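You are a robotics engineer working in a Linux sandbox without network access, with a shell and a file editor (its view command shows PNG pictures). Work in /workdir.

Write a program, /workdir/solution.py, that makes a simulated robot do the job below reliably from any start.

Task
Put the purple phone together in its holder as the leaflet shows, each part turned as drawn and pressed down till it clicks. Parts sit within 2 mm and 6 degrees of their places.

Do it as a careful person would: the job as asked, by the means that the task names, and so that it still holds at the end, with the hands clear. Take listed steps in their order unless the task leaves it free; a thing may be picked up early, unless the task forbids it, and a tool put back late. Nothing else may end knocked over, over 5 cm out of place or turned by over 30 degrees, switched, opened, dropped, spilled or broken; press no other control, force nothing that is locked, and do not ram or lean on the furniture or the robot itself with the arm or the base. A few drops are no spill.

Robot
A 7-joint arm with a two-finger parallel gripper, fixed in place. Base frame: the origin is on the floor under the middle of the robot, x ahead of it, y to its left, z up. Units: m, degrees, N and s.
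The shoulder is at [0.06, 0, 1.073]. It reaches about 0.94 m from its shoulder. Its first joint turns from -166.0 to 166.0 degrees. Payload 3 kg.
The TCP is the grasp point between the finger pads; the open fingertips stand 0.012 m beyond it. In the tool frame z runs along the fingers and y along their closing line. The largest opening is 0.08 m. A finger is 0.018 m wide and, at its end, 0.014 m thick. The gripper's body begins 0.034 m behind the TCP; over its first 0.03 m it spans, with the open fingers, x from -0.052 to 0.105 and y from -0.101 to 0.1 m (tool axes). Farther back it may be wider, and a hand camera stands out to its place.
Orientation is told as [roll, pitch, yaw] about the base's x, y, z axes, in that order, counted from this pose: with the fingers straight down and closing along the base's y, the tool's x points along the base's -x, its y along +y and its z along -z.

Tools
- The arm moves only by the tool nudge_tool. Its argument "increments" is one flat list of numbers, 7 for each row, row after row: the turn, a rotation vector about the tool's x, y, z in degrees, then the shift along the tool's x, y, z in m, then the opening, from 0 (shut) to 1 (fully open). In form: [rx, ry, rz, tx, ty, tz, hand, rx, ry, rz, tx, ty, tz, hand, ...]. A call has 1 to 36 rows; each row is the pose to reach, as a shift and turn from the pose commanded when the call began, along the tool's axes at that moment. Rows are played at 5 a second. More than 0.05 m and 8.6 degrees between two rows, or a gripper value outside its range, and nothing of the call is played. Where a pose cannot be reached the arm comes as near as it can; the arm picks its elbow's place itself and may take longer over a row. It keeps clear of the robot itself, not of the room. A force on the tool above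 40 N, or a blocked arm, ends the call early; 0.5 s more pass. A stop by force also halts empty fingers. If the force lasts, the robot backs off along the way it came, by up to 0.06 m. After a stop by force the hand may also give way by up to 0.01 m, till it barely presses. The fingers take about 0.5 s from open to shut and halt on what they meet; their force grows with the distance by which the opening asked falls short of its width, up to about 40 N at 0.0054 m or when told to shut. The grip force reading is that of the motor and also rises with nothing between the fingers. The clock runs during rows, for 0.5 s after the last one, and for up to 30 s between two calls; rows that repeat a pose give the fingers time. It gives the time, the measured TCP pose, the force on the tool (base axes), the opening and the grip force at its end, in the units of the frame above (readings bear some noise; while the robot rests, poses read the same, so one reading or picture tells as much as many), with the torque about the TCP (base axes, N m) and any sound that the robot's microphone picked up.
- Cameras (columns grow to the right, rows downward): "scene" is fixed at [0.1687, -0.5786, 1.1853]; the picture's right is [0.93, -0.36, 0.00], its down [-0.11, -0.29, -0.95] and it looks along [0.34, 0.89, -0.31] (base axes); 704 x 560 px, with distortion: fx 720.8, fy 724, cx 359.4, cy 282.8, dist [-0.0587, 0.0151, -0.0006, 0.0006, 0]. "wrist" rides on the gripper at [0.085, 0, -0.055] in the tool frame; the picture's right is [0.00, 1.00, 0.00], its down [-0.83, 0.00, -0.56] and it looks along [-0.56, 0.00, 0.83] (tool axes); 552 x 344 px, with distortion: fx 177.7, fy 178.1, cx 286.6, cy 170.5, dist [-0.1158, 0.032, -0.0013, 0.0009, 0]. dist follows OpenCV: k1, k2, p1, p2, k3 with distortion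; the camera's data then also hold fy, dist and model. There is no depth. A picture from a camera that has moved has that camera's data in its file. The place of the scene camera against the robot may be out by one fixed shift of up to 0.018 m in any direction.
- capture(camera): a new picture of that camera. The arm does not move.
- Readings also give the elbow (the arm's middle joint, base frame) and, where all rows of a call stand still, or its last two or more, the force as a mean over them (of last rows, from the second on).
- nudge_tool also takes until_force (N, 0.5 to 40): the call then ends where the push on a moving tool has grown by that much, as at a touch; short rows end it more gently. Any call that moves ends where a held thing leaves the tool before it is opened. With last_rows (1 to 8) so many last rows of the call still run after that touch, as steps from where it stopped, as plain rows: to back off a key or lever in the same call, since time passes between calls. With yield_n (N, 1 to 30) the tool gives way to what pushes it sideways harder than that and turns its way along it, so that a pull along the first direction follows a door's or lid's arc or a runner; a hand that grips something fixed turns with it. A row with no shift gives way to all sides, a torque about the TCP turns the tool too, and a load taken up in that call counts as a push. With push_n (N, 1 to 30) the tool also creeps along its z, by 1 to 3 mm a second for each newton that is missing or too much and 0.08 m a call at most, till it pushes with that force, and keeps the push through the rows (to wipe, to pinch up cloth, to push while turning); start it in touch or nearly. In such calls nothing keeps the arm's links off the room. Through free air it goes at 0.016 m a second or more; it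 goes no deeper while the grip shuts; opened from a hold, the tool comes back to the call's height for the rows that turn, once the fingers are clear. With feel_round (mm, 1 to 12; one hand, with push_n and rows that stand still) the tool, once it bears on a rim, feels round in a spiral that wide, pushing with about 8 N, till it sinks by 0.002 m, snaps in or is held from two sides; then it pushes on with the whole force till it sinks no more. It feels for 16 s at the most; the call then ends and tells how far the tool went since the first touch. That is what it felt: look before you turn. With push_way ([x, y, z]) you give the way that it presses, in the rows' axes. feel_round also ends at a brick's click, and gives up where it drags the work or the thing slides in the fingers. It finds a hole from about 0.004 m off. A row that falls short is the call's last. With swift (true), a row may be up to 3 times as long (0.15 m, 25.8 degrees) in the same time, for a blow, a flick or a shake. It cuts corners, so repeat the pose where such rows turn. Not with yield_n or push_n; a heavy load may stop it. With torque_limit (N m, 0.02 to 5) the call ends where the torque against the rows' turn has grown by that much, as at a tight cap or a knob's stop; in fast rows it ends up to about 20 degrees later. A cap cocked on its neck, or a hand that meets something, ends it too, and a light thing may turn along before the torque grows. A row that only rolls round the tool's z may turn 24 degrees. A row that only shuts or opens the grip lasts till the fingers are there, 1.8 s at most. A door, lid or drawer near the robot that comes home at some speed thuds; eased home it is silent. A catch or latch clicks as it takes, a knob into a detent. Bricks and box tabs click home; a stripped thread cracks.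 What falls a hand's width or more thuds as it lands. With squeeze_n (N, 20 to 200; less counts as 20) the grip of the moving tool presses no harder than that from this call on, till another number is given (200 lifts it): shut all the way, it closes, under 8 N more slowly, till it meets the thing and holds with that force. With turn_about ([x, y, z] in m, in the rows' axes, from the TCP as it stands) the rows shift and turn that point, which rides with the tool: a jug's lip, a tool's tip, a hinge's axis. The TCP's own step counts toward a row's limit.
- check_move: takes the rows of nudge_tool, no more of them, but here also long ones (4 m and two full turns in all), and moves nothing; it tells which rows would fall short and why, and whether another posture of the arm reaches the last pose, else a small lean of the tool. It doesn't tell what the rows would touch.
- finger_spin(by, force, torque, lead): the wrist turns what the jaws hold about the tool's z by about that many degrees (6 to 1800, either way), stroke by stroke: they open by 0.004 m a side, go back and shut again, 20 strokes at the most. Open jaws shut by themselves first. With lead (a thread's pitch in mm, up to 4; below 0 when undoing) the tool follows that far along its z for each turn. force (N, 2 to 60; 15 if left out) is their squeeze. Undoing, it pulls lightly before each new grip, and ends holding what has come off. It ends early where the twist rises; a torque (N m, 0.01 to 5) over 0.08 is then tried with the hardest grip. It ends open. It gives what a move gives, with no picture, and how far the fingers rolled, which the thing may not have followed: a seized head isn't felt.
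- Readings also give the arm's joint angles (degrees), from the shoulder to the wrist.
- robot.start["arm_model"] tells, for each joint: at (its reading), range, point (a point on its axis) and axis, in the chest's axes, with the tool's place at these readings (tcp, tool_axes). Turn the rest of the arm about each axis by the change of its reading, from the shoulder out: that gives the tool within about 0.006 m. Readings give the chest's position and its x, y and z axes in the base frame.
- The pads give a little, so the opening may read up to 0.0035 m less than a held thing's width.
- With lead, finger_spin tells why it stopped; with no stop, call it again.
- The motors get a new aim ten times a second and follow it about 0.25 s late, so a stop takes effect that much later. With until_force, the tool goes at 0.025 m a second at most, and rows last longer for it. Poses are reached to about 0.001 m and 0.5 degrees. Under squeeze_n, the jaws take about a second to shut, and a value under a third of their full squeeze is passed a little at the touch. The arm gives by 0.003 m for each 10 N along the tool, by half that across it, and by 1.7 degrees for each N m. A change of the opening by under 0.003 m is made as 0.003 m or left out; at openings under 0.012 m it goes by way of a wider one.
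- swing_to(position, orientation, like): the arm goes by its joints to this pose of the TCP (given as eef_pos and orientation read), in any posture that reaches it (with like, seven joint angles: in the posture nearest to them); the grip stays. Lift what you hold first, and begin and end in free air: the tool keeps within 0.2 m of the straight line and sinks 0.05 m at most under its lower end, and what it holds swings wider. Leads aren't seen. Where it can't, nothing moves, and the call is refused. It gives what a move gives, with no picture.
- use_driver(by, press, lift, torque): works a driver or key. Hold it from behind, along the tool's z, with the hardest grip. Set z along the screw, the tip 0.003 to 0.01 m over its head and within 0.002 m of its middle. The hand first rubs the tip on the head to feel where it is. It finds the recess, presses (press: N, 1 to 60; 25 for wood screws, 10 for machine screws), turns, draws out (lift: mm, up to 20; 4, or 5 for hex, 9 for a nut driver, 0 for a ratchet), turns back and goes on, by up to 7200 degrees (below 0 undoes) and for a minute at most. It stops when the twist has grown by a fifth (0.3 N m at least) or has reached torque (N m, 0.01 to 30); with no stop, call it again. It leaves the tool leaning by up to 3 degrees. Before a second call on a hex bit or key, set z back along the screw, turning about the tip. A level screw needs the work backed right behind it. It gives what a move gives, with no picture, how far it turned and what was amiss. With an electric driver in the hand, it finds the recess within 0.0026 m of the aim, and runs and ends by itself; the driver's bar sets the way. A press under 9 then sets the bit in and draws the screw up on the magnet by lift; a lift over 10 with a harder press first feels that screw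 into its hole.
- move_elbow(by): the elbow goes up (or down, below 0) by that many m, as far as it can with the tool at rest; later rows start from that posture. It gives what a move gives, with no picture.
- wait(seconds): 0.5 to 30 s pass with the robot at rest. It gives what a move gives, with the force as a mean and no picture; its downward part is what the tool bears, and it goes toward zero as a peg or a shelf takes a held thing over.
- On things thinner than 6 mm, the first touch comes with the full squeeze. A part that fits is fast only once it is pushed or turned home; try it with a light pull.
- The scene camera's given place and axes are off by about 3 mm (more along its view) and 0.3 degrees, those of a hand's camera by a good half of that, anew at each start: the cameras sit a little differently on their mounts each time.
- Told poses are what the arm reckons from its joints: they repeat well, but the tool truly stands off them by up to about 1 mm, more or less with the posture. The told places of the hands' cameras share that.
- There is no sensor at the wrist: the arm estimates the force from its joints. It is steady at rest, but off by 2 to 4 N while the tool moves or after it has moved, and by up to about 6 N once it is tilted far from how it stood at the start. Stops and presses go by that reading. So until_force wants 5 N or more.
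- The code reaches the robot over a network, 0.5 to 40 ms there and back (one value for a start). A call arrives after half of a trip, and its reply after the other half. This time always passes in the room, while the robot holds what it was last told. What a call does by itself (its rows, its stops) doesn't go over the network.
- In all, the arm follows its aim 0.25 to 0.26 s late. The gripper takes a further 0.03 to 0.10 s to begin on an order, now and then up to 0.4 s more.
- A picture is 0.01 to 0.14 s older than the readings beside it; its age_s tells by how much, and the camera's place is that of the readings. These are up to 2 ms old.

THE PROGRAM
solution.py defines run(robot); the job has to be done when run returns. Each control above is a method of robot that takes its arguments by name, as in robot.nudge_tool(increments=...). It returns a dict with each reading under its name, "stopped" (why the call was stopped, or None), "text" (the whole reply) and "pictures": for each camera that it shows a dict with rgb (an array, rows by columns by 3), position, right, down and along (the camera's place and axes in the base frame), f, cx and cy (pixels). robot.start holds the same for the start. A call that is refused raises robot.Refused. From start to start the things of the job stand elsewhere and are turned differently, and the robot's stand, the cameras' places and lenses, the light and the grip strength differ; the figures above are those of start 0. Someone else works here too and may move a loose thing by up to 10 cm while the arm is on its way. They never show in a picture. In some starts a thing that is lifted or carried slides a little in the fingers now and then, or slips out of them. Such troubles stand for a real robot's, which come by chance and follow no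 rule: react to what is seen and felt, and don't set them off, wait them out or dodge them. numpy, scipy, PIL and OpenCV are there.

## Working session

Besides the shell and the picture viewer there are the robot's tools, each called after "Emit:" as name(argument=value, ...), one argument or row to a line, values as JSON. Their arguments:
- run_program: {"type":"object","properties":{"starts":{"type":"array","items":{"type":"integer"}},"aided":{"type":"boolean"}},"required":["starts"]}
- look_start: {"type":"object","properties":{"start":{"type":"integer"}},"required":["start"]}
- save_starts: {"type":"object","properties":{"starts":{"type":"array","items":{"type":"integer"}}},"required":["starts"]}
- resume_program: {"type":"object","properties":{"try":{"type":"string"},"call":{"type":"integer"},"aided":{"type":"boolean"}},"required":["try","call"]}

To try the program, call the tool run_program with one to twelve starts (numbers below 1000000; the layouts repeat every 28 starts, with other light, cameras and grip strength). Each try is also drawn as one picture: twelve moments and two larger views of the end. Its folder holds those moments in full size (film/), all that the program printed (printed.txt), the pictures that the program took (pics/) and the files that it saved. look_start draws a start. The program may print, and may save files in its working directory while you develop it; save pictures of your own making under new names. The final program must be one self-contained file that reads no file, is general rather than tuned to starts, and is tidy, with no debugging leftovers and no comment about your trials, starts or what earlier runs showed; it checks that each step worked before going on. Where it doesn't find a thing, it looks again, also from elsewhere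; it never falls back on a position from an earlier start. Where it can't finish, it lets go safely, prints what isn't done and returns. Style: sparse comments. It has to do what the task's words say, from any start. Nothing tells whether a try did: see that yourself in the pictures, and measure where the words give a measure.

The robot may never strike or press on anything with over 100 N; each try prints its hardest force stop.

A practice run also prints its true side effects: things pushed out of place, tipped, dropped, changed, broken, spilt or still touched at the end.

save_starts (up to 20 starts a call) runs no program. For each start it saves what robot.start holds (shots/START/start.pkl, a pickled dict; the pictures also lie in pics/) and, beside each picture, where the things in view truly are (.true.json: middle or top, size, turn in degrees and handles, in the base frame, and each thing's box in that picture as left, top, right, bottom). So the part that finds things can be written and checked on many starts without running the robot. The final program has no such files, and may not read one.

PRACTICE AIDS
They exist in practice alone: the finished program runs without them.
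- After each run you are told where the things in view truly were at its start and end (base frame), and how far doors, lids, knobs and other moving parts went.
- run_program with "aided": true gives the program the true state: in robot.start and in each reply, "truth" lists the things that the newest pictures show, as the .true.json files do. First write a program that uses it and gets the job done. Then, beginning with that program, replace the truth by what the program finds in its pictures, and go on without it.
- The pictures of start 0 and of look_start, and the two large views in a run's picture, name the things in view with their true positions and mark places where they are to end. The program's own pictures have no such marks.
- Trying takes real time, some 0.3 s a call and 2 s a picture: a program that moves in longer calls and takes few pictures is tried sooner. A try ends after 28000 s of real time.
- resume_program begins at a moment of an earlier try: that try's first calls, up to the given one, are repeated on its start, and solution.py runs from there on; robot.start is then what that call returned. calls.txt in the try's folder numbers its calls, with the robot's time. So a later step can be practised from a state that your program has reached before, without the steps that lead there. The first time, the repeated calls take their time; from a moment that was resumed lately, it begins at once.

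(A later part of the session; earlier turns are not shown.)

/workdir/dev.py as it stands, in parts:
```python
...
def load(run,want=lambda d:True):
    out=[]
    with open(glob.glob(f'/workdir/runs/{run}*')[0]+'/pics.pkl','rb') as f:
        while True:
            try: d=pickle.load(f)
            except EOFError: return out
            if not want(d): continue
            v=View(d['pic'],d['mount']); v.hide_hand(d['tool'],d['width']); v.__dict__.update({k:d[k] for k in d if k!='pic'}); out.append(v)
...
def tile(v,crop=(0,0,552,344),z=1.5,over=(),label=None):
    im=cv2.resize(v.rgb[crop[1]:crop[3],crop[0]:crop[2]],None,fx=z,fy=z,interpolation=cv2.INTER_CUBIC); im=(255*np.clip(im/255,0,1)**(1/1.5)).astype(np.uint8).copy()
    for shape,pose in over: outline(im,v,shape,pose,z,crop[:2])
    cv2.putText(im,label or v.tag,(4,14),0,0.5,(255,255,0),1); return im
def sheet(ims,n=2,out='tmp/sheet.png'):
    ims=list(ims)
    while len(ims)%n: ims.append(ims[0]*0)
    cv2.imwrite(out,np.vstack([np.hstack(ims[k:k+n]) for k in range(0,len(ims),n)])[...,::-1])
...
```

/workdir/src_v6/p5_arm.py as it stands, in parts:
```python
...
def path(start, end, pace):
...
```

```bash
cd /workdir && cat src/p5*; cat src/dev_tail.py
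```

```text
# ---------------------------------------------------------------- the arm

SHOULDER = np.array([60.0, 0.0, 1073.0])
REACH, FULL_REACH = 695.0, 712.0  # from the shoulder to the wrist, at ease and at most
TIP = frame(z=12)
CAMERA_OFFSET = 85.0
STIFFNESS = 2.1  # N for each mm that the hand is held back


class Trouble(Exception):
    """A step did not work."""


def hand_at(x, y, z, heading, pitch=0.0):
    """The tool's pose with the fingertips at x, y, z; the camera trails the heading."""
    return frame(x, y, z, heading) @ twist([0, 0, 0, 0, 180 + pitch, 0]) @ inv(TIP)


def camera_over(x, y, z, heading):
    return frame(x, y, z, heading) @ hand_at(CAMERA_OFFSET, 0, 0, 0)


def lowest_tip(tool):
    return apply(tool @ TIP, [(-9, 0, 0), (9, 0, 0)])[:, 2].min()


def sole_points(opening, margin):
    """Points in the tool's frame that cover the ends of both fingers, and a margin round them."""
    across = np.linspace(opening / 2 - 1, opening / 2 + 14.5 + margin, 9)
    return np.array([(x, side * y, 12) for x in np.linspace(-9 - margin, 9 + margin, 11) for y in across
                     for side in (-1, 1)])


def stretch(tool):
    """How far the arm's wrist is from its shoulder."""
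    out = apply(tool, [0, 0, -207]) - SHOULDER
    across = out - (out @ tool[:3, 2]) * tool[:3, 2]
    return np.linalg.norm(out - 88 * across / np.linalg.norm(across))


def outward(tool):
    direction = tool[:2, 3] - SHOULDER[:2]
    return direction / np.linalg.norm(direction)


def azimuth(tool):
    return np.degrees(np.arctan2(*outward(tool)[::-1]))


def within_reach(tool, reach=REACH):
    while stretch(tool) > reach:
        tool = frame(*-5 * outward(tool)) @ tool
    return tool


def winding(tool):
    """How far the arm's last joint is from the middle of its range."""
    return wrap(azimuth(tool) - yaw_of(tool) + 45)


def path(start, end, pace):
    turn = azimuth(end) - azimuth(start) - winding(end) + winding(start)
    lean = untwist(frame(yaw=-turn) @ end @ inv(start))[3:]
    shift = end[:3, 3] - start[:3, 3]
    count = int(max(np.linalg.norm(shift) / pace, (abs(turn) + np.linalg.norm(lean)) / 8)) + 1
    poses = []
    for share in np.arange(1, count + 1) / count:
        pose = frame(yaw=turn * share) @ twist([0, 0, 0, *lean * share]) @ start
        pose[:3, 3] = start[:3, 3] + shift * share
        poses.append(within_reach(pose, max(REACH, stretch(start), stretch(end)) + 1))
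    return poses


class Arm:
    """Moves to absolute poses by keeping track of the pose last commanded."""

    def __init__(self, robot):
        self.robot, self.dice, self.clicked = robot, np.random.default_rng(0), False
        self.read(robot.start)
        self.aim, self.gap = self.pose, min(self.width, 80.0)
        self.last_shut = self.pose  # where the fingers last held or pressed something

    def read(self, reply):
        self.pose = frame(*np.array(reply["eef_pos"]) * 1000)
        self.pose[:3, :3] = Rotation.from_euler("xyz", reply["orientation"], degrees=True).as_matrix() * [-1, 1, -1]
        self.width = reply["gripper_width"] * 1000
        self.push = reply.get("mean force", reply["force"])[2]
        self.clicked |= any(sound in str(reply.get("heard")) for sound in ("snap", "click"))
        self.stopped = reply.get("stopped")
        self.reply = reply  #D
        if self.stopped or reply.get("heard") or "reach" in reply["text"]: log("   >>", self.stopped and self.stopped[:60], reply.get("heard"), [l[-60:] for l in reply["text"].split("\n") if "reach" in l], reply["force"], reply["joint angles"])  #D

    def play(self, poses, touching=False, **options):
        """Plays one row for each pose; a stop is a trouble unless a touch is expected."""
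        rows = [untwist(inv(self.aim) @ pose) for pose in poses]
        increments = [float(value) for row in rows for value in (*row[3:], *row[:3] / 1000, self.gap / 80)]
        self.read(self.robot.nudge_tool(increments=increments, **options))
        if self.gap == 0:
            self.last_shut = self.pose
        lag = untwist(inv(poses[-1]) @ self.pose)
        if self.stopped:
            self.aim = self.pose
        else:
            self.aim = poses[-1] @ twist(lag * (0 if touching else 0.3 if np.abs(lag).max() < 1.5 else 1))
        if self.stopped and not touching:
            raise Trouble(self.stopped)

    def move(self, *stops, pace=35.0, rest=1, **options):
        poses = [pose for start, end in zip((self.aim, *stops), stops) for pose in path(start, end, pace)]
        if len(poses) + rest > 36:
            self.play(poses[:30], **options)
            poses = path(self.aim, stops[-1], pace)[:36 - rest]
        self.play(poses + poses[-1:] * rest, **options)

    def settle(self, target, tolerance, radius=0.0):
        """The joints come to rest in coarse steps, so the aim is varied a little till the fingertips land well."""
        aim = target
        for attempt in range(12):
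            self.move(aim, pace=10, rest=2)
            error = (self.pose @ TIP - target @ TIP)[:3, 3] * [1, 1, 0.5]
            miss = np.linalg.norm([*error, 0.6 * radius * np.radians(wrap(yaw_of(self.pose) - yaw_of(target)))])
            if miss < tolerance * (1 + 0.08 * attempt) or error[2] > 0.6:
                break
            aim = target @ TIP @ twist(self.dice.normal(0, [0.05, 0.05, 0.15, 0.12, 0.12, 0.06])) @ inv(TIP)
        log("   settle", attempt + 1, untwist(inv(target) @ self.pose), self.push)  #D
        if apart(self.pose, target) > 3:
            raise Trouble("the hand did not reach its place")

    def feel_down(self, lowest, step=0.7, force=2.7):
        """Lowers the fingertips till they bear on something or are at the height `lowest`.

        The force reading drifts, so the amount by which the hand is held back counts as much.
        """
        self.play([self.aim] * 2)
        slack = self.push
        while self.push - slack + STIFFNESS * (self.pose - self.aim)[2, 3] < 2 * force and not self.stopped:
            if max(lowest_tip(self.aim), lowest_tip(self.pose) - 0.5) < lowest:
                return False
            self.play([frame(z=-step) @ self.aim] * 3, touching=True)
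        return True

    def bear_down(self, spot, firmest, wary):
        """Presses in growing steps till a click; tells whether it left off because the thing gave way without one.

        A thing that lies loose at the bottom of its pocket may kick back if it is pressed further.
        """
        self.move(frame(z=3.5) @ spot, pace=10, rest=3, touching=True)
        slack, force, depth, lag = self.push, 0.0, -1.8, 0.0
        trace = []  #D
        while not self.clicked and depth < 20:
            depth += 0.5 + 0.13 * max(force - 2, 0)
            self.play([frame(*-0.2 * max(depth, 0) * outward(spot), -depth) @ spot] * 3, touching=True)
            force, proud = self.push - slack, lowest_tip(self.pose) - lowest_tip(spot)
            trace.append("%.1f/%.0f" % (proud, force))  #D
            if self.stopped or wary and lag > 0.8 and proud + depth < lag - 0.1:
                log("  press" if self.clicked else "  gave", self.clicked, " ".join(trace))  #D
                return not self.clicked
            lag = proud + depth
            if min(force, 1.5 * STIFFNESS * lag) > min(firmest, 10 if proud > 2.4 else firmest):
                break
        log("  press", self.clicked, " ".join(trace))  #D
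        return False

    def set_fingers(self, gap, squeeze=20):
        self.gap = float(np.clip(gap, 0, 80))
        self.play([self.aim], touching=True, squeeze_n=squeeze)

    def stroke(self, *gaps):
        increments = [float(value) for gap in gaps for value in (0, 0, 0, 0, 0, 0, gap / 80)]
        self.read(self.robot.nudge_tool(increments=increments, squeeze_n=200))
        self.gap = gaps[-1]
        return self.width - self.gap

    def trim_fingers(self, gap):
        """The jaws move in whole millimetres from where they stand; long quick strokes give them a new fraction."""
        for attempt, strokes in enumerate([[]] + [[80], [30, 5], [80, 80]] * 12):
            first = wrap(self.stroke(*strokes, gap + 3), 1)
            if abs(first) < 0.3:
                second = self.stroke(gap)
                if abs(second) < 0.45 and abs(first + second) / 2 < 0.08 + 0.003 * attempt:
                    break
        else:
            self.stroke(gap)
        self.gap = self.width


import pickle, time, sys
np.set_printoptions(precision=2, suppress=True, linewidth=200)
LOG = open('log.txt', 'w'); T0 = time.time(); TRUTH = {}; INJECT = {}
def log(*a): print(f"{time.time()-T0:4.0f}", *[round(float(x), 2) if isinstance(x, (float, np.floating)) else x for x in a], flush=True, file=LOG)
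def xyz(T): return np.r_[T[:3, 3], yaw_of(T)]
def keep(job, picture):
    tag = job.left[0].name + " " + sys._getframe(2).f_code.co_qualname.replace("Job.", "").split(".")[0] if job.left else "end"
    with open("pics.pkl", "ab") as f: pickle.dump(dict(tag=tag, pic=picture, tool=job.arm.pose, width=job.arm.width, mount=job.mount, phone=job.phone, mats=dict(job.mats), truth=TRUTH.get("now"), t=time.time()-T0), f)
def truth(job, part, pose):
    t = [t for t in TRUTH.get("now") or [] if t["name"].endswith(part.name)]
    return "T<%.1f %.1f %.1f y%.0f t%d>" % (*apply(inv(levelled(pose)), np.array(t[0]["centre"]) * 1000), wrap(t[0]["yaw"] - yaw_of(pose)), t[0]["tilt"]) if t else "T<>"
class Spy:
    def __init__(s, r): s.r = r; s.start = r.start; s.Refused = r.Refused
    def __getattr__(s, k):
        def call(**kw):
            share = INJECT.pop("drop", None) if k == "nudge_tool" else None
            if share is not None:
                rows = np.reshape(kw["increments"], (-1, 7)); n = int(share * (len(rows) - 1))
                rows[n:, 6] = min((INJECT["width"] + 4) / 80, 1); kw["increments"] = [float(x) for x in rows[:n + 3].ravel()]
            o = getattr(s.r, k)(**kw)
            if share is not None: o = dict(o, stopped="INJECTED: the held thing left the tool")
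            t = o.get("truth"); TRUTH["now"] = t["things"] if isinstance(t, dict) and "things" in t else t
            return o
        return call
_run = run
def run(robot):
    try: _run(Spy(robot))
    except Exception:
        import traceback; log("  CRASH", traceback.format_exc()[-900:]); print("CRASH"); raise SystemExit(1)
```

```bash
cd /workdir && sed -n 1,300p src/p6*
```

```text
# ---------------------------------------------------------------- the job

CRUISE, CARRY = 20.0, 14.0  # heights of the fingertips in the phone's frame
CALIBRATION_VIEWS = [(-60, -25, 45), (-40, -32, 90), (40, -32, 90), (60, -25, 135), (85, 0, 180), (-10, 0, 180),
                     (60, 30, 225)]
PHONE_VIEWS = [(75, 0, 180), (0, 0, 180), (0, -40, 90)]
SEARCH_GRID = [(x, y) for x in range(-340, 400, 140) for y in (-110, 30)]
FIRMEST_PRESS = 31.0
STEEP = 85                     # the pitch of a hand that lies on its side
POST_PITCHES = range(-19, 28)  # those at which it clears the parts on the other posts
ATTEMPTS = 36


@dataclass
class Grip:
    tool: np.ndarray
    width: float
    depth: float = 0.0      # how far the fingertips feel their way down beside a stray part
    grounded: bool = False  # they will meet the ground there
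    usual: bool = True      # the part can go into the phone in this grip


def righting(part, held):
    """The pitch of the hand at which to let a part go so that it ends face up, and how far up its face then points."""
    def upward(pitch):
        return (hand_at(0, 0, 0, 0, pitch) @ held)[2, 2]

    for pitches, enough in ((POST_PITCHES, 0.5 if part.is_card else 0.9), ((-20, 35), 0.55), ((STEEP,), -2)):
        pitch = max(pitches, key=upward)
        if upward(pitch) > enough:
            return pitch, upward(pitch)


def squared(part, held):
    """A part's pose in the tool's frame once the jaws have centred it and turned its sides to their own."""
    middle = frame(*part.body[:2], (part.body[5] + part.body[6]) / 2)
    sides = np.r_[held[:3, :3].T, -held[:3, :3].T]
    turn, _ = Rotation.align_vectors([(0, 1, 0)], [sides[sides[:, 1].argmax()]])
    x, _, z = (held @ middle)[:3, 3]
    return twist([x, 0, z, *(turn * Rotation.from_matrix(held[:3, :3])).as_rotvec(degrees=True)]) @ inv(middle)


def lowered(part, held, tool, spot, ground):
    """The tool, shifted to hold the part just over a spot, and to keep the fingers off the ground."""
    corners = apply(tool @ held, np.r_[part.footprint, part.footprint + (0, 0, part.body[6])])
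    x, y, _ = spot[:3, 3] - apply(tool @ held, (0, 0, part.body[6] / 2))
    return frame(x, y, max(spot[2, 3] + 0.5 - corners[:, 2].min(), ground + 1 - lowest_tip(tool))) @ tool


class Job:
    def __init__(self, robot):
        self.robot, self.arm = robot, Arm(robot)
        self.mount = np.eye(4)
        self.phone = frame(450, 200, BENCH_GUESS)
        self.mats, self.homes = {}, {}
        self.levels = {name: [] for name in MATS}
        self.left = list(STEPS)
        self.misses = []   # where the fingers have failed to get hold of the part whose turn it is
        self.perch = None  # the post on which that part should be standing
        self.earlier = []  # views of the room as it was before that part was touched
        self.exposure = 1.0

    # ---- getting about

    def raised(self, tool, height=CRUISE):
        return frame(z=max(0.0, self.phone[2, 3] + height - lowest_tip(tool))) @ tool

    def rise(self, height=CRUISE):
        above = self.raised(self.arm.aim, height)
        if above[2, 3] > self.arm.aim[2, 3] + 2:
            self.arm.move(above, pace=10, rest=0, touching=self.arm.width < 1 or self.arm.gap > 0)

    def travel(self, tool, gap):
        """Takes the empty hand to a pose, or to above it if it lies below the cruising height."""
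        self.rise()
        self.arm.gap = min(gap, 80)
        self.arm.move(self.raised(tool))

    def look_from(self, tool, gap=80):
        self.travel(within_reach(self.raised(tool)), gap)
        reply = self.robot.capture(camera="wrist")
        keep(self, reply["pictures"]["wrist"])  #D
        view = View(reply["pictures"]["wrist"], self.mount)
        view.hide_hand(self.arm.pose, self.arm.width)
        return view

    def overhead(self, spot, size):
        """A pose from which the camera looks down on all that lies within `size` of a spot."""
        tool = self.raised(spot @ camera_over(-15 - 0.4 * size, 0, 0.6 * size, 0))
        if stretch(tool) > REACH or abs(winding(tool)) > 130:
            pitch = 20 if stretch(tool) > REACH - 60 else 0
            tool = frame(*spot[:3, 3], azimuth(spot) + 160) @ hand_at(57, 0, 0.7 * size, 0, pitch)
        return tool

    # ---- the work place

    def survey(self, spot):
        return self.look_from(spot @ camera_over(0, -170, 260, 90))

    def first_views(self):
        yield View(self.robot.start["pictures"]["scene"])
        for bearing in (30, 65, 0, 100):
            yield self.survey(frame(yaw=bearing) @ frame(600, 0, BENCH_GUESS + 20, -90))

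    def find_holder(self):
        for guess, likely in map(between_mats, self.first_views()):
            log("guess", xyz(guess), likely)  #D
            if likely > 0.12:
                view = self.survey(guess)
                pose, _ = search([view], HOLDER, guess, 100, np.arange(-30, 31, 3), None, 2.5)
                self.phone, score = refine([view], HOLDER, pose, [5, 5, 0, 0, 0, 3])
                log("survey", xyz(self.phone), score)  #D
                if score > 0.45:
                    return
        raise Trouble("the holder was not found")

    def touch_pad(self):
        spot = self.phone @ hand_at(0, 0, 0, 90)
        self.travel(spot, 0)
        self.arm.move(self.raised(spot, 6), pace=5)
        if not self.arm.feel_down(self.phone[2, 3] - 15, step=1.5, force=7):
            raise Trouble("the holder's pad was not felt")
        self.phone = at_height(self.phone, lowest_tip(self.arm.pose) + 0.2)

    def calibrate(self):
        """Finds the holder and the camera's true place on the hand from views all round the holder."""
        def seen_by(view, guess):
            return inv(view.pose @ twist(guess[6:])) @ self.phone @ twist(guess[:6])

        for height in (38, 50):
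            views = [self.look_from(self.phone @ camera_over(x, y, height, heading))
                     for x, y, heading in CALIBRATION_VIEWS]
            values, score = fit(views, HOLDER, seen_by, [5, 5, 0, 0, 0, 2, 3, 3, 3, 0.3, 0.3, 0.3], (5.0, 2.5, 0.7))
            self.phone, self.mount = self.phone @ twist(values[:6]), self.mount @ twist(values[6:])
            log("calibrated", xyz(self.phone), values, score)  #D
            if score > 0.3:
                return
        raise Trouble("the holder could not be measured")

    def find_mat(self, name):
        known = [self.mats[name]] if name in self.mats else []
        around = self.mats.get(name, self.phone @ frame(240 if name == "small" else -230, -30, POST_TOP))
        for stand in (self.phone, around):
            view = self.survey(stand)
            found = [search([view], laid_mat(name, parts), around, 160, np.arange(-44, 45, 2), "table", 3)
                     for parts in (self.left, self.left[1:])]
            fits = [refine([view], [MATS[name]], guess, [5, 5, 0, 0, 0, 3])
                    for guess in known + [pose for pose, likely in found if likely > 0.5]]
            pose, score = max(fits, key=lambda result: result[1], default=(None, 0))
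            log(name, [s for _, s in found], pose is not None and xyz(inv(self.phone) @ pose), score)  #D
            if score > 0.35:
                self.mats[name] = pose
                return
        if not known:
            raise Trouble(f"the mat with the {name} parts was not found")

    def post(self, part):
        x, y, turn = part.rest
        return self.mats[part.mat] @ self.homes.get(part.name, frame(x, y, 0, turn))

    def seat(self, part):
        return self.phone @ frame(*part.seat)

    def relief(self, posts=True):
        """All that stands on the table, other than the part whose turn it is."""
        things = [(pose, [MATS[name]]) for name, pose in self.mats.items()] + [(self.phone, HOLDER)]
        things += [(self.post(part), post_under(part)) for part in STEPS if posts]
        things += [(self.post(part), part.shape) for part in self.left[1:]]
        things += [(self.seat(part), part.shape) for part in STEPS if part not in self.left]
        things += [(self.phone, BAY_GUIDES)] * (STEPS[0] not in self.left)
        return Relief(things, self.phone[2, 3] + TABLE)

    # ---- finding a part

    def find_on_post(self, part, post):
        gap = round(part.width) + 5
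        view = self.look_from(self.overhead(post @ frame(yaw=part.grip[3]), part.size), gap)
        pose, score = search([view], part.shape, post, 12, np.arange(-9, 10, 3), "mat", max(0.5, part.size / 60))
        log("  search", xyz(inv(post) @ pose), score)  #D
        if score < 0.38 or apart(pose, post) > 7:
            return None
        views = [view, self.look_from(self.usual_grip(part, pose), gap)]
        pose, score = refine(views, part.shape, pose, [2, 2, 1, 0, 0, 4])
        log("  refine", xyz(inv(post) @ pose), score, truth(self, part, pose))  #D
        if score < 0.13 or apart(pose, post) > 7 or abs(pose[2, 3] - post[2, 3]) > 2.5:
            return None
        self.levels[part.mat].append(pose[2, 3])
        pose = at_height(pose, np.median(self.levels[part.mat] + [post[2, 3]] * 2))
        self.homes.setdefault(part.name, inv(self.mats[part.mat]) @ pose)
        return pose

    def lookouts(self, part):
        """Two spots from which the part's whole way to the phone is in view."""
        if part.mat == "large":
            return [self.phone @ frame(-20, -20, POST_TOP), frame(*self.post(part)[:3, 3], yaw_of(self.phone))]
        return [self.phone @ frame(20, -60, POST_TOP), self.mats["small"] @ frame(-20, -80)]

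    def overviews(self, spots):
        return [self.look_from(self.overhead(spot @ frame(0, -25, 0, 90), 150)) for spot in spots]

    def swarm(self, skin, views, spot, reach):
        room = self.relief(posts=False)
        witnesses = [Witness(view, skin, spot, reach + skin.size + 8, room, self.earlier, self.exposure)
                     for view in views]
        return Swarm(skin, witnesses, self.relief(), self.arm.dice)

    def readings(self, part, views, pose, middle):
        """Poses that fit much the same outline: the one found, the face turned down, and the face's pattern up."""
        step, centred = max(0.5, part.size / 45), pose @ frame(*middle)
        turned = centred @ twist([0, 0, 0, 180, 0, 0])
        up, down = sorted((centred, turned), key=tilt_of)
        yield pose
        if part.size < 30:
            yield (turned if 50 < tilt_of(pose) < 130 else down) @ frame(*-middle)
        planes = [up] * int(8 < tilt_of(up) < 50) + [levelled(up) @ frame(z=z) for z in (-3, -1.5, 0, 1.5)]
        turns = np.arange(-180, 180, 6) if part.size < 30 else np.arange(-6, 7, 2)
        yield max((search(views, part.shape, plane @ frame(*-middle), 4 + part.size / 8, turns, None, step)
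                   for plane in planes), key=lambda found: found[1])[0]

    def polish(self, part, views, pose, relief):
        """Lays the part's edges onto the views; gives its pose and how well edges and pattern agree."""
        lying, rough = part.lying_at(pose)
        tilted, _ = refine(views, lying.shape, rough, [2, 2, 2, 7, 7, 5], scales=(3.0, 1.5, 0.7))
        under = relief.under(apply(tilted, lying.footprint))
        flat = np.ptp(under) == 0 and abs(tilted[2, 3] - under.max()) < 3
        if flat or tilt_of(tilted) < 6:
            fitted, edges = refine(views, lying.shape, levelled(tilted), [2, 2, 2, 0, 0, 3])
        else:
            fitted, edges = refine(views, lying.shape, tilted, [1, 1, 1, 2, 2, 2], scales=(0.7,))
        face = 0.3 if lying.tumbled else search(views, part.shape, fitted, 1, (0,), None, max(0.5, part.size / 45))[1]
        if flat:
            fitted = at_height(fitted, under.max())
        self.feat = edges, face, flat  #D
        return fitted @ inv(rough) @ pose, 0.8 * edges + 0.45 * (face - 0.3)

    def inspect(self, part, skin, spot, wide_views):
        """A close look from three sides at what may be the part; gives how sure that is, and its pose."""
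        spot, reach = frame(*spot[:3, 3], yaw_of(self.phone)), 8 + 0.6 * part.size
        views = [self.look_from(self.overhead(spot @ frame(yaw=180), 1.5 * part.size + 12))]
        views += [self.look_from(spot @ frame(yaw=heading) @ camera_over(-45 - 0.5 * part.size, 0, 8 + part.size, 0))
                  for heading in (135, 45)]
        swarm = self.swarm(skin, views + wide_views, spot, reach)
        found = [(0.0, swarm.search(spot, reach, 5000))]
        self.feats = []  #D
        for guess in self.readings(part, views, found[0][1], skin.middle):
            pose, agreement = self.polish(part, views, guess, swarm.relief)
            found.append((swarm.rate(pose) + agreement, pose))
            self.feats.append((pose, swarm.rate(pose), *self.feat, guess, swarm.rate(guess)))  #D
            log("    reading", xyz(inv(self.phone) @ pose), tilt_of(pose), "R", swarm.rate(guess), swarm.rate(pose), "S F", *self.feat)  #D
        return max(found, key=lambda reading: reading[0])

    def on_bench(self, spot):
        """Whether a spot is in this kit's part of the table, short of the leaflet and of the other kits."""
        x, y, _ = (inv(self.phone) @ spot)[:3, 3]
        return x > -370 and y < 220

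    def sightings(self, part, skin, views, around, reach):
        """Places that look like the part in wide views, likeliest first."""
        swarm, spots = self.swarm(skin, views, around, reach), []
        peaks = [peak for witness in swarm.witnesses for peak in witness.peaks(part.size)]
        for spot, _ in sorted(peaks, key=lambda peak: -peak[1]):
            fresh = all(apart(spot, other) > 4 + part.size for other in spots)
            if fresh and apart(spot, around) < reach and self.on_bench(spot):
                spots.append(spot @ frame(yaw=yaw_of(self.phone)))
        poses = sorted((swarm.search(spot, 4 + 0.6 * part.size, 1200) for spot in spots[:10]), key=swarm.rate)[::-1]
        log("  sightings", [(*xyz(inv(self.phone) @ p)[:2].round().tolist(), round(swarm.rate(p), 2)) for p in poses[:5]], truth(self, part, self.phone))  #D
        return [(pose @ frame(*skin.middle), swarm.rate(pose)) for pose in poses]

    def leads(self, part, skin, wide_views):
        """Places worth a close look: what the wide views show, where the part was or belongs, then the whole table."""
        last = self.arm.last_shut @ TIP
        seen = self.sightings(part, skin, wide_views, self.phone, 480)
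        yield from [spot for spot, likely in seen[:4] if likely > 0.1]
        yield from (at_height(spot, self.phone[2, 3]) for spot in (last, self.post(part), self.seat(part)))
        yield from [spot for spot, _ in seen[:7]]
        grid = [self.phone @ frame(x, y, POST_TOP) for x, y in SEARCH_GRID]
        for area in sorted(grid, key=lambda area: apart(area, last)):
            seen = self.sightings(part, skin, self.overviews([area]), area, 120)
            yield from [spot for spot, likely in seen[:2] if likely > 0.25]

    def hunt(self, part):
        """Finds a part that is not on its post; gives how it lies and its pose."""
        for name in MATS:
            self.find_mat(name)
        skin, wide_views = Skin(part.shape), self.overviews(self.lookouts(part))
        best, best_score, tried = None, 0.2, []
        for lead in self.leads(part, skin, wide_views):
            if all(apart(lead, other) > 8 + 0.6 * part.size for other in tried):
                tried.append(lead)
                score, pose = self.inspect(part, skin, lead, wide_views)
                score -= 0.15 * sum(apart(pose, miss) < 5 + part.size / 2 for miss in self.misses)
                log("  weighed", score, tilt_of(pose), truth(self, part, frame(*apply(pose, skin.middle), yaw_of(pose))))  #D
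                if score > best_score:
                    best, best_score = pose, score
                if best_score > max(0.75 - 0.07 * len(tried), 0.35):
                    break
        if best is None:
            raise Trouble(f"the {part.name} was not found")
```

```bash
cd /workdir && sed -n 300,600p src/p6*
```

```text
            raise Trouble(f"the {part.name} was not found")
        return part.lying_at(best)

    # ---- handling a part

    def usual_grip(self, part, pose):
        """The hand upright if the arm reaches that far, else leaning as little as will do."""
        x, y, z, heading = part.grip
        leeway = 33 if part.width > 60 else 0
        tools = [pose @ hand_at(x - leeway * pitch / 24, y, z, heading, pitch)
                 for pitch in sorted(range(-24, 25, 3), key=abs)]
        tool = min(tools, key=lambda tool: max(stretch(tool), REACH))
        if leeway and stretch(tool) > FULL_REACH:  # by its near end, and higher so as to clear the holder's guides
            tool = pose @ hand_at(56, y, 1.7, heading, -24)
        return tool

    def grip_choices(self, part, pose):
        """Ways to stand the fingers astride a stray part, level with its top, each with what speaks against it."""
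        x, y, *sides, _, _, top, _ = part.body
        if tilt_of(pose) < 1 and not part.tumbled:
            yield frame(z=top - part.grip[2]) @ self.usual_grip(part, pose), part.width, 0.0
        far = stretch(levelled(pose) @ hand_at(0, 0, top, 0)) > REACH - part.size
        awry = tilt_of(pose @ twist(part.upright)) > 25
        pitches = (0, -12, -24, 24) if far else (0, -15, 24) if awry else (0,)
        for heading, pitch in product((0, 90, 180, 270), pitches):
            length, width = sides[::-1] if heading % 180 else sides
            most = min(length / 2 + 4.5, 36)
            roll = np.clip(np.degrees(np.arcsin((pose @ frame(yaw=heading))[2, 1])), -14, 14)
            for shift, share in product(np.linspace(-most, most, 15), (0, 0.4, 0.7, 1) if abs(roll) > 4 else (0,)):
                inner = np.clip(shift + 7 * np.sign(pitch), min(2 - length / 2, 0), max(length / 2 - 2, 0))
                spot = levelled(pose @ frame(x, y, top, heading) @ frame(inner)) @ twist([0, 0, 0, share * roll, 0, 0])
                tool = spot @ hand_at(0, 0, 0, 0, pitch) @ frame(inner - shift)
                cost = 0.6 + (shift / most) ** 2 + abs(pitch) / 40
                if awry:
                    release, upward = righting(part, inv(tool) @ pose @ twist(part.upright))
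                    cost -= 2 * (upward > 0.1) + 3 * max(upward, 0) + (release in POST_PITCHES)
                if width < 70:
                    yield tool, width, cost

    def free_grip(self, part, pose, relief, daring=0.0):
        """The grip on a stray part in which the fingers reach furthest down its sides; `daring` varies the choice."""
        best, best_score = None, -np.inf
        for tool, width, cost in self.grip_choices(part, pose):
            soles, wide_soles = (apply(tool, sole_points(width + 5, margin)) for margin in (1.2, 4))
            x, y, _ = apply(inv(pose), soles).T
            if abs(winding(tool)) > 135 or stretch(tool) > FULL_REACH or any(
                    outline_distance(x, y, layer).min() < 0 for layer in part.shape if layer[5] == 0):
                continue
            sink = width / 2 * abs((inv(tool) @ pose)[1, 2])
            wanted = min(part.body[6] - (-2 if part.tumbled else part.grip[2]), 15 - 2 * sink)
            bite, safe_bite = (min(relief.clearance(points) - sink, wanted) for points in (soles, wide_soles))
            score = min(bite, 3) + 0.3 * np.clip(safe_bite, 0, 3) - cost - 0.1 * sink
            score += daring * self.arm.dice.random()
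            if score > best_score and bite > (2.3 if part.is_card else 0.6):
                best_score = score
                best = Grip(tool @ frame(z=bite + sink), width, bite + 2 * sink, bite < wanted, cost == 0)
        return best

    def drag_ways(self, part, pose, relief):
        """Straight ways to drag the part with the shut fingers: shifts, each with a hand's pose that gets that far."""
        square = self.mats[part.mat] if apart(pose, self.phone) > 120 else self.phone
        turn = wrap(yaw_of(square) - yaw_of(pose), 90) * part.is_card
        top = levelled(pose @ frame(*part.body[:2], part.body[6]))
        sunk = np.minimum((points := apply(pose, part.footprint))[:, 2] - relief.under(points), 0)
        fingers = [top @ frame(yaw=heading) @ hand_at(x, y, 0, 0)
                   for y, x, heading in product((0, -11, 11), (0, -7, 7), (180, 90, 270, 0))]
        fingers = [tool for tool in fingers if abs(winding(tool)) < 110 and stretch(tool) < FULL_REACH]
        for bearing in np.radians(yaw_of(square) + np.arange(0, 360, 45)):
            way, usable = [], fingers
            for distance in range(0, 230, 2):
                shift = frame(distance * np.cos(bearing), distance * np.sin(bearing)) @ top @ frame(
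                    yaw=turn * min(distance / 10, 1)) @ inv(top)
                points = apply(shift @ pose, part.footprint)
                usable = [tool for tool in usable if relief.clearance(apply(shift @ tool, sole_points(2, 2))) > -0.1]
                if not usable or (points[:, 2] - relief.under(points) < sunk - 1).any():
                    break
                way.append((shift, usable[0]))
                if relief.under((shift @ top)[:3, 3]) < relief.under(top[:3, 3]) - 1:
                    break
            yield way

    def make_room(self, part, pose, relief):
        """Drags a part that can't be gripped where it lies away from what is in the way, or a card over an edge."""
        plans, ways = [], list(self.drag_ways(part, pose, relief))
        for way in ways:
            for index, (shift, _) in enumerate(way):
                moved = shift @ pose
                if not part.is_card:
                    moved = at_height(levelled(moved), relief.under(apply(moved, part.footprint)).max())
                if index > 1 and self.free_grip(part, moved, relief):
                    plans.append(way[:index + (3 if part.is_card else 6)])
                    break
        plans = plans or [way[:min(len(way) - 3, 14)] for way in ways if len(way) > 8]
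        if not plans:
            raise Trouble(f"there is no room for the fingers beside the {part.name}")
        way = min(plans, key=lambda plan: len(plan) + 6 * self.arm.dice.random())[:18]
        arm, tool = self.arm, way[-1][1]
        self.travel(tool, 0)
        arm.move(frame(z=3 + part.size * np.sin(np.radians(tilt_of(pose)))) @ tool, pace=5, until_force=8)
        arm.feel_down(lowest_tip(tool) - 3, step=0.5, force=1.8)
        stops = [shift @ at_height(arm.aim, arm.pose[2, 3] - 0.7) for shift, _ in way]
        arm.move(stops[0], stops[min(5, len(way) - 1)], stops[-1], pace=1.2, touching=True)
        self.rise()
        log("  slid", xyz(inv(pose) @ way[-1][0] @ pose), "to", xyz(inv(self.phone) @ way[-1][0] @ pose), truth(self, part, way[-1][0] @ pose))  #D

    def pick(self, part, pose, grip):
        """Grips the part and lifts it; returns the pose of its own frame in the tool's."""
        arm = self.arm
        above = grip.tool @ frame(z=-grip.depth - 1.5) if grip.depth else grip.tool
        self.travel(grip.tool @ frame(z=-20) if grip.depth else above, round(grip.width) + 5)
        gently = 11 <= grip.width < 30 and not grip.grounded
        if gently:
            arm.trim_fingers(grip.width + 5.27)
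        if grip.depth:
            arm.move(above, pace=3, until_force=8)
        arm.settle(above, 0.4)
        if grip.depth:
            gently &= not arm.feel_down(lowest_tip(grip.tool) + (-2 if grip.grounded else 0.4))
            log("  felt", lowest_tip(arm.pose) - lowest_tip(grip.tool), gently)  #D
            if lowest_tip(arm.pose) - lowest_tip(grip.tool) > max(2.5, grip.depth / 2):
                raise Trouble(f"the fingers do not get down beside the {part.name}")
        # A thin part is easily kicked over, so the jaws first stop just short of it.
        if gently:
            arm.stroke(arm.width - 5)
        w1 = arm.width  #D
        arm.set_fingers(0)
        log("  gripped", grip.width, arm.width, w1, truth(self, part, pose))  #D
        if not -2.6 - 0.004 * tilt_of(pose) * grip.width < arm.width - grip.width < 1.5:
            raise Trouble(f"the {part.name} is not held by its sides")
        held = squared(part, inv(arm.pose) @ pose) @ twist(part.upright)
        self.rise(CARRY + part.size * np.sin(np.radians(tilt_of(pose))))
        return held

    def route(self, part, held):
        """Stops that keep a small part over clear ground: between the posts, then along the front of the holder."""
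        if part.size > 30:
            return []
        mat, (x, y, turn), stops = self.mats[part.mat], part.rest, []
        round_front = part.seat[0] < 40 and not part.is_card
        if apart(self.arm.aim @ held, self.post(part)) < 10 and (x > -60 or round_front):
            lane = min(y + 26, 21)
            way_out = next((row for row in (21, -30) if row <= lane + 1 and (
                not round_front or (inv(self.phone) @ mat @ frame(-120, row))[1, 3] < -65)), -82)
            column = min(x - 15, -54)
            stops = [mat @ frame(*place, 0, turn) for place in (
                (x - 15, lane), (column, lane), (column, way_out), (-125 if round_front else -100, way_out))]
        if round_front and apart(self.arm.aim @ held, self.seat(part)) > 90:
            stops.append(self.phone @ frame(part.seat[0], -80))
        return [stop @ inv(held) for stop in stops]

    def carry(self, *stops):
        height = max(CARRY, lowest_tip(self.arm.aim) - self.phone[2, 3])
        self.arm.move(*[frame(z=self.phone[2, 3] + height - lowest_tip(stop)) @ stop for stop in stops], pace=24)

    def place(self, part, held):
        tool = self.raised(self.seat(part) @ frame(z=1.4) @ inv(held), part.floor)
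        self.carry(*self.route(part, held), tool)
        log("  held", self.arm.width, truth(self, part, self.arm.pose @ held))  #D
        self.arm.settle(tool, 0.22, part.size)
        log("  release", self.arm.width, xyz(inv(self.seat(part)) @ self.arm.pose @ held))  #D
        self.let_go()
        log("  placed", truth(self, part, self.seat(part)))  #D

    def put_down(self, part, held, pitch):
        """Puts a part on its post, or on the large post that has room for any, to be gripped anew."""
        post = self.post(STEPS[0] if part.mat == "large" else part)
        tool = hand_at(0, 0, 0, yaw_of(post @ inv(held)), pitch)
        turn = min(sorted(range(-180, 180, 10), key=abs),
                   key=lambda turn: max(abs(winding(frame(*post[:3, 3], turn) @ tool)), 135))
        tool = within_reach(lowered(part, held, frame(yaw=turn) @ tool, post, post[2, 3] - 8))
        self.carry(tool)
        self.arm.move(tool, pace=4, touching=True, until_force=10)
        self.let_go()
        self.perch = post @ frame(yaw=turn)
        log("  put back", pitch, truth(self, part, self.perch))  #D

    def turn_over(self, part, held, pitch):
        """Sets a tumbled part down leaning so that it falls face up, or lets it roll out of a hand on its side."""
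        spot = self.mats["small"] @ frame(-65, 21) if part.is_card else self.phone @ frame(45, -112, TABLE)
        if pitch == STEEP:
            upright, tipped, low = (spot @ hand_at(0, 0, z, 160, p) for z, p in ((70, 0), (90, STEEP), (56, STEEP)))
        else:
            low = lowered(part, held, spot @ hand_at(0, 0, 0, 90, pitch), spot @ frame(z=1), spot[2, 3])
            upright, tipped = spot @ hand_at(0, 0, 45, 90), frame(z=30) @ low
        self.carry(upright)
        self.arm.move(upright, tipped)
        try:
            self.arm.move(low, pace=5, touching=True, until_force=10)
            self.arm.set_fingers(self.arm.width + 12)
        finally:
            self.arm.move(tipped, upright, pace=15)
        log("  turned over", pitch, truth(self, part, self.phone))  #D

    def let_go(self):
        self.arm.set_fingers(max(12.5, self.arm.width + 5))
        self.rise()

    def press(self, part):
        """Presses with the shut fingers till the part clicks; tells whether it is home."""
        spot = self.phone @ hand_at(*part.press, part.grip[3])
        self.travel(spot, 0)
        self.arm.set_fingers(0)
        for wary in (True,) * 6 + (False,):
            if not self.arm.bear_down(spot, 5 if part is STEPS[0] else FIRMEST_PRESS, wary):
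                break
        proud = lowest_tip(self.arm.pose) - lowest_tip(spot)
        self.rise()
        return self.check_chassis(proud) if part is STEPS[0] else self.arm.clicked

    def check_chassis(self, proud):
        """The chassis has no catch: it is home when it lies flat on the pad, and then it tells the phone's place."""
        views = [self.look_from(self.phone @ camera_over(x, y, CRUISE, heading)) for x, y, heading in PHONE_VIEWS]
        pose, score = refine(views, CHASSIS_MARKS, self.phone, [2, 2, 1, 0, 0, 1])
        offset = untwist(inv(self.phone) @ pose)
        log("phone", offset, score, proud)  #D
        if score < 0.3 or proud > 1 or np.abs(offset).max() > 1.8:
            return False
        self.phone = at_height(pose, self.phone[2, 3])
        return True

    def put_in(self, part, held):
        self.place(part, held)
        return self.arm.clicked or self.press(part)

    def advance(self, part, attempt, before):
        """Brings the part a step nearer to its place from wherever it lies; tells whether it is home."""
        perch, self.perch = self.perch, None
        standing = None if perch is None else self.find_on_post(part, perch)
        lying, pose = self.hunt(part) if standing is None else (part, standing)
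        if not self.earlier:
            for view in before:
                view.hide(lying.shape, pose)
            self.earlier = before
        if standing is not None and stretch(tool := self.usual_grip(part, pose)) <= FULL_REACH:
            return self.put_in(part, self.pick(part, pose, Grip(tool, part.width)))
        relief = self.relief()
        grip = self.free_grip(lying, pose, relief, 0.7 * min(max(attempt - 1, 0), 3))
        seated = not lying.tumbled and apart(pose, self.seat(part)) < 1.2 and tilt_of(pose) < 8
        if seated and (attempt % 3 == 1 or grip is None):
            return self.press(part)
        if grip is None:
            self.make_room(lying, pose, relief)
            return False
        log("  free grip", untwist(inv(pose) @ grip.tool @ TIP @ twist([0, 0, 0, 0, 180, 0])), grip.width, grip.depth, grip.grounded, "U" if grip.usual else "")  #D
        self.misses.append(pose)
        held = self.pick(lying, pose, grip)
        self.misses.pop()
        if grip.usual:
            return self.put_in(part, held)
        pitch, _ = righting(part, held)
        (self.put_down if pitch in POST_PITCHES else self.turn_over)(part, held, pitch)
        return False

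    def install(self, part):
        log(part.name)  #D
        post, problem = self.post(part), "it would not go home"
        before = self.overviews(self.lookouts(part))
        self.earlier, self.exposure = [], before[1].exposure
        self.perch, self.misses, self.arm.last_shut, self.arm.clicked = post, [], post, False
        for attempt in range(ATTEMPTS):
            try:
                if self.advance(part, attempt, before):
                    return
            except Trouble as trouble:
                log("  TROUBLE", trouble, truth(self, part, self.phone))  #D
                problem = trouble
                self.let_go()
                if self.arm.clicked:
                    return
        raise Trouble(problem)

    def run(self):
        try:
            self.find_holder()
            self.touch_pad()
            self.calibrate()
            for name in MATS:
                self.find_mat(name)
            for part in STEPS:
                self.install(part)
                self.left.remove(part)
        except (Trouble, self.robot.Refused) as trouble:
            print(f"Stopped: {trouble}. Not fitted: {', '.join(part.name for part in self.left)}.")
        self.let_go()
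        self.arm.move(frame(z=150) @ within_reach(self.arm.aim), touching=True)


def run(robot):
    Job(robot).run()
```

```bash
cd /workdir && cat dev.py ed.py x24.py x25.py x31.py; sed -n '/^def coverage/,/def paint/p' src/p4_vision.py; ls -d tries/* 2>/dev/null | tail -5; ls
```

```text
import pickle,json,time,glob,sys
for f in sorted(glob.glob('/workdir/src/p[0-9]*.py')): exec(compile(open(f).read(),f,'exec'))
np.set_printoptions(precision=2,suppress=True,linewidth=170)
def xyz(T): return np.r_[T[:3,3],yaw_of(T)]
def load(run,want=lambda d:True):
    out=[]
    with open(glob.glob(f'/workdir/runs/{run}*')[0]+'/pics.pkl','rb') as f:
        while True:
            try: d=pickle.load(f)
            except EOFError: return out
            if not want(d): continue
            v=View(d['pic'],d['mount']); v.hide_hand(d['tool'],d['width']); v.__dict__.update({k:d[k] for k in d if k!='pic'}); out.append(v)
def outline(im,v,shape,pose,z,off=(0,0),col=(255,0,255)):
    for x,y,a,b,r,foot,top,_ in shape:
        t=np.radians(np.arange(0,360,15)+7.5); pts=np.c_[x+np.sign(np.cos(t))*(a/2-r)+r*np.cos(t),y+np.sign(np.sin(t))*(b/2-r)+r*np.sin(t),t*0+top]
        pts=np.concatenate([np.linspace(p,q,4) for p,q in zip(pts,np.roll(pts,-1,0))])
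        uv=(v.pixels(apply(inv(v.pose)@pose,pts))-off+.5)*z-.5; cv2.polylines(im,[np.int32(uv*16)],True,col,1,cv2.LINE_AA,4)
def tile(v,crop=(0,0,552,344),z=1.5,over=(),label=None):
    im=cv2.resize(v.rgb[crop[1]:crop[3],crop[0]:crop[2]],None,fx=z,fy=z,interpolation=cv2.INTER_CUBIC); im=(255*np.clip(im/255,0,1)**(1/1.5)).astype(np.uint8).copy()
    for shape,pose in over: outline(im,v,shape,pose,z,crop[:2])
    cv2.putText(im,label or v.tag,(4,14),0,0.5,(255,255,0),1); return im
def sheet(ims,n=2,out='tmp/sheet.png'):
    ims=list(ims)
    while len(ims)%n: ims.append(ims[0]*0)
    cv2.imwrite(out,np.vstack([np.hstack(ims[k:k+n]) for k in range(0,len(ims),n)])[...,::-1])
PART={p.name:p for p in STEPS}

def tr(v,name):
    t=[t for t in v.truth or [] if t['name'].endswith(name)]
    return frame(*np.array(t[0]['centre'])*1000,t[0]['yaw']) if t else None
def first(n,kind):
    seen={}
    def want(d):
        if kind not in d['tag']: return False
        seen[d['tag']]=seen.get(d['tag'],0)+1; return seen[d['tag']]<=n
    return want
def log(*a): print(*[round(float(x),2) if isinstance(x,(float,np.floating)) else x for x in a])
def truth(*a): return ''
def job(v,name):
    J=Job.__new__(Job); J.phone,J.mats,J.homes,J.left=v.phone,v.mats,{},STEPS[[p.name for p in STEPS].index(name):]
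    class A: dice=np.random.default_rng(0)
    J.arm=A; return J
def cases():
    for k,o in enumerate(pickle.load(open('/workdir/tmp/set.pkl','rb'))): o['k']=k; yield o
def views_of(o):
    out=[]
    for d in o['views']:
        v=View(d['pic'],d['mount']); v.hide_hand(d['tool'],d['width']); v.__dict__.update({k:d[k] for k in d if k!='pic'}); out.append(v)
    return out
def crop(v,p,h,px=170,label='',over=()):
    u=np.int32(v.pixels(apply(inv(v.pose),p))); u=np.clip(u,h,[552-h,344-h])
    return cv2.resize(tile(v,(u[0]-h,u[1]-h,u[0]+h,u[1]+h),z=px/2/h,label=label,over=over),(px,px))
def sub(p,old,new):
    s=open(p).read(); assert s.count(old)>=1,(p,old); open(p,'w').write(s.replace(old,new))
def between(p,a,b,new):
    s=open(p).read(); i=s.index(a); j=s.index(b,i); open(p,'w').write(s[:i]+new+s[j:])
P2,P3,P4,P5,P6='src/p2_shapes.py','src/p3_parts.py','src/p4_vision.py','src/p5_arm.py','src/p6_job.py'

DROPPED=set(); RNG=[]; FLIP=0.25; RATE=0.4
_place=Job.place
def place(self,part,held):
    if not RNG: RNG.append(np.random.default_rng(int(self.mats["small"][0,3]*1000)))
    if part.name not in DROPPED:
        DROPPED.add(part.name)
        if part.is_card or RNG[0].random()<RATE:
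            if part.size<30 and not part.is_card and RNG[0].random()<FLIP: self.turn_over(part,held,STEEP); raise Trouble("INJECTED flip")
            INJECT.update(drop=RNG[0].uniform(0,.9),width=self.arm.width)
    _place(self,part,held)
Job.place=place
_install=Job.install
def install(self,part):
    try: _install(self,part)
    except Trouble as e:
        log("  GIVEUP",e)
        if part.name in("chassis","logic board"): raise
Job.install=install
ATTEMPTS=16

_adv = Job.advance; PT={}
def adv(s, part, *a):
    PT.setdefault(part.name,time.time())
    if time.time() - T0 > 1700: log("  GIVEUP"); raise s.robot.Refused("dev time cap")
    return _adv(s, part, *a)
Job.advance = adv
_inspect = Job.inspect; NI={}
def insp(s, part, *a):
    t=[t for t in TRUTH.get("now") or [] if t["name"].endswith(part.name)]
    r=_inspect(s, part, *a); NI[part.name]=0 if r[0]>0.5 else NI.get(part.name,0)+1
    if NI[part.name]>9: raise GiveUp("lost")
    return r
Job.inspect = insp
class GiveUp(Exception): pass
_inst2=Job.install
def inst2(s,part):
    try: _inst2(s,part)
    except GiveUp:
        log("  GIVEUP lost", truth(s,part,s.phone)); s.let_go()
        if part.name in("chassis","logic board"): raise Trouble("lost")
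Job.install=inst2
def now(name):
    t = [t for t in TRUTH.get("now") or [] if t["name"].endswith(name)]
    return (t[0]["tilt"], frame(*np.array(t[0]["centre"]) * 1000, t[0]["yaw"])) if t else (999, np.eye(4))
def xrun(s):
    s.find_holder(); s.touch_pad(); s.calibrate(); s.find_mat("small"); s.find_mat("large")
    rng = np.random.default_rng(int(abs(s.mount[0, 3]) * 1e5)); arm = s.arm
    P = {p.name: p for p in STEPS}
    for name, ground, home in (("micro sim", "mat", s.mats["small"] @ frame(0, 71.5, -8)), ("memory card", "table", s.phone @ frame(20, -140, TABLE))):
        part = P[name]; pose = s.find_on_post(part, s.post(part))
        try: held = s.pick(part, pose, Grip(s.usual_grip(part, pose), part.width))
        except Trouble: s.let_go(); continue
        tool = home @ frame(z=3.2) @ inv(held); s.carry(tool); arm.move(tool, pace=4); s.let_go()
        for k in range(70):
            t, p = now(name)
            if t > 5 or p[2, 3] < home[2, 3] - 2.2: log("END", name, t, p[2, 3] - home[2, 3]); break
            p = at_height(p, home[2, 3] + 0.7); loc = xyz(inv(home) @ p)
            goal = home @ frame(-np.sign(loc[0] + .01) * 17, 0)
            d = (goal - p)[:2, 3]; dist = min(np.hypot(*d), 34); u = d / np.hypot(*d)
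            v = int(rng.integers(4)); pre = rng.choice([0.7, 1.4]); back, side = [(0, 0), (5, 0), (0, 7), (4, 7)][v]
            turn = -wrap(loc[3], 180) + (rng.choice([-60, 60]) if ground == "table" and abs(wrap(loc[3], 180)) < 20 and rng.random() < .3 else 0)
            h = yaw_of(home) + 180
            end = frame(*(p[:2, 3] - back * u), p[2, 3], h) @ hand_at(0, side, 0, 0)
            spin = p @ frame(yaw=turn) @ inv(p)
            tool = inv(spin) @ end
            if abs(winding(tool)) > 140: turn = 0; spin = np.eye(4); tool = end
            s.travel(tool, 0); arm.move(frame(z=3) @ tool, pace=5, until_force=8)
            arm.feel_down(lowest_tip(tool) - 3, step=0.5, force=1.8)
            z0 = lowest_tip(arm.pose) - p[2, 3]; f0 = arm.push
            a = at_height(arm.aim, arm.pose[2, 3] - pre)
            arm.move(a, spin @ a, pace=1.2, touching=True, rest=0); st = arm.stopped
            if not st: arm.move(frame(*u * dist) @ spin @ a, pace=1.2, touching=True); st = arm.stopped
            z1 = lowest_tip(arm.pose) - p[2, 3]; tm = now(name)[0]
            s.rise(); t, q = now(name); m = (q - p)[:2, 3]
            log("DRAG", ground, v, pre, "%.2f %.1f %.0f %.0f %d %d %d %.1f %.1f" % (m @ u / dist, np.cross(u, m), turn, wrap(yaw_of(q) - yaw_of(p)), bool(st), tm, t, z0, z1))
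Job.run = xrun
def coverage(distance):
    return np.clip(0.5 - distance / (np.hypot(*np.gradient(distance)) + 1e-6), 0, 1)


class Match:
    """Compares a shape with one view by their edges; the colours of its faces are taken from the view."""

    def __init__(self, view, shape, seen, scale):
        self.view, self.shape, self.scale = view, shape, scale
        boxes = view.boxes(seen, shape, 8 + 3 * scale)
        self.low, self.high = boxes[:, :2].min(0), boxes[:, 2:].max(0)
        self.area = np.s_[self.low[1]:self.high[1], self.low[0]:self.high[0]]
        self.clear = view.clear[self.area][..., None]
        self.usable = (self.high - self.low).min() > 8 and self.clear.sum() > 50
        if self.usable:
            self.weights = [np.maximum(blur(self.clear, sigma), 1e-3) for sigma in (scale, 2.5 + scale)]
            self.data = self.edges(view.rgb[self.area])
            self.names = sorted({layer[7] for layer in shape} | {layer[7] + " side" for layer in shape
                                                                 if layer[6] > layer[5]})

    def edges(self, image):
        image = image * self.clear
        fine, coarse = self.weights
        return (blur(image, self.scale) / fine - blur(image, 2.5 + self.scale) / coarse) * self.clear

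    def paint(self, seen, colours):
__pycache__
a.py
arm0.py
arm1.py
arm2.py
ba.pkl
ba.py
bench.py
build.sh
dev.py
drag.py
ed.py
engine.py
ev.py
ex1.py
ex10.py
ex2.py
ex3.py
ex4.py
ex5.py
ex6.py
ex7.py
ex8.py
ex9.py
feat.py
geom.py
hyp.py
lib0.py
mk.py
mk2.py
models0.py
mos.py
ortho2.py
pf.py
pics
pv.py
refine.py
refine2.py
runs
seats.py
shots
show.py
solution.py
src
src_v1
src_v2
src_v3
src_v4
src_v5
src_v6
start0
summ.py
sweep.py
t1.py
t10.py
t11.py
t12.py
t13.py
t14.py
t15.py
t16.py
t17.py
t18.py
t2.py
t3.py
t30.py
t4.py
t5.py
t6.py
t7.py
t8.py
t9.py
tmp
tr.py
tune.py
tune2.py
vis.py
x1.py
x10.py
x11.py
x12.py
x13.py
x14.py
x15.py
x16.py
x17.py
x18.py
x19.py
x2.py
x20.py
x21.py
x22.py
x23.py
x24.py
x25.py
x26.py
x27.py
x28.py
x29.py
x3.py
x30.py
x31.py
x4.py
x5.py
x6.py
x7.py
x8.py
x9.py
xh.py
```

```bash
cd /workdir && ls runs | tail -30; grep -hE "^ *[0-9]+ (small|large)" runs/055*/log.txt | awk '{$1="";print}' | sed -E 's/\[[0-9., ]*\] \[/[/' | sort | uniq | head -40; cat > t31.py <<'E'
from dev import *
import glob,os
ims=[]
for r in sorted(glob.glob('runs/062*'))[:6]:
    try: V=load(os.path.basename(r), lambda d: 'survey' in d['tag'])
    except Exception as e: print(r,e); continue
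    v=V[1]; ims.append(tile(v,z=1.2,label=os.path.basename(r)))
sheet(ims,2)
E
python3 t31.py
```

```text
058_start4
058_start5
058_start8
058_start9
059_start1
059_start2
059_start3
059_start4
060_start0
060_start1
060_start10
060_start11
060_start2
060_start3
060_start4
060_start5
060_start6
060_start7
060_start8
060_start9
061_start10
061_start5
061_start6
061_start7
061_start8
061_start9
062_start0
062_start11
062_start2
062_start7
 large [-195.49 -33.21 -2.8 6.02] 0.7
 large [-195.55 -33.12 -2.8 6. ] 0.74
 large [-195.68 -32.93 -2.8 6.04] 0.74
 large [-195.7 -32.91 -2.8 6.01] 0.74
 large [-195.84 -32.95 -2.8 6.01] 0.73
 large [-196.05 -32.92 -2.8 6. ] 0.73
 large [-196.38 -56.85 -2.8 -2.54] 0.66
 large [-196.58 -56.13 -2.8 -2.68] 0.62
 large [-200.96 -24.14 -2.8 13.26] 0.71
 large [-201.55 -67.83 -2.8 1.32] 0.79
 large [-201.64 -67.82 -2.8 1.32] 0.79
 large [-201.69 -67.88 -2.8 1.33] 0.78
 large [-201.82 -67.55 -2.8 1.32] 0.79
 large [-201.84 -67.98 -2.8 1.3 ] 0.79
 large [-201.87 -68.19 -2.8 1.36] 0.78
 large [-202. -68.06 -2.8 1.32] 0.78
 large [-202.07 -67.99 -2.8 1.3 ] 0.79
 large [-202.24 -68.16 -2.8 1.33] 0.79
 large [-202.51 -68.2 -2.8 1.3 ] 0.79
 large [-202.56 -41.08 -2.8 0.17] 0.71
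 large [-202.59 -68.4 -2.8 1.39] 0.78
 large [-202.64 -68.13 -2.8 1.33] 0.79
 large [-202.66 -67.93 -2.8 1.32] 0.79
 large [-202.71 -67. -2.8 1.19] 0.73
 large [-202.82 -68.04 -2.8 1.32] 0.79
 large [-202.92 -68.3 -2.8 1.34] 0.79
 large [-202.94 -67.73 -2.8 1.32] 0.79
 large [-203. -68.12 -2.8 1.38] 0.78
 large [-203.17 -68.01 -2.8 1.35] 0.79
 large [-205.48 -61.09 -2.8 -5.51] 0.72
 large [-205.49 -61.77 -2.8 -5.35] 0.77
 large [-213.56 -66.37 -2.8 -5.45] 0.81
 large [-213.67 -65.45 -2.8 -5.57] 0.74
 large [-222.34 -24.42 -2.8 9.13] 0.8
 large [-222.4 -24.23 -2.8 9.1 ] 0.8
 large [-222.6 -24.2 -2.8 9.11] 0.8
 large [-222.68 -24.25 -2.8 9.11] 0.8
 large [-222.75 -24.39 -2.8 9.14] 0.79
 large [-223.24 -23.62 -2.8 8.98] 0.75
 large [-223.41 -16.39 -2.8 8.37] 0.72
```

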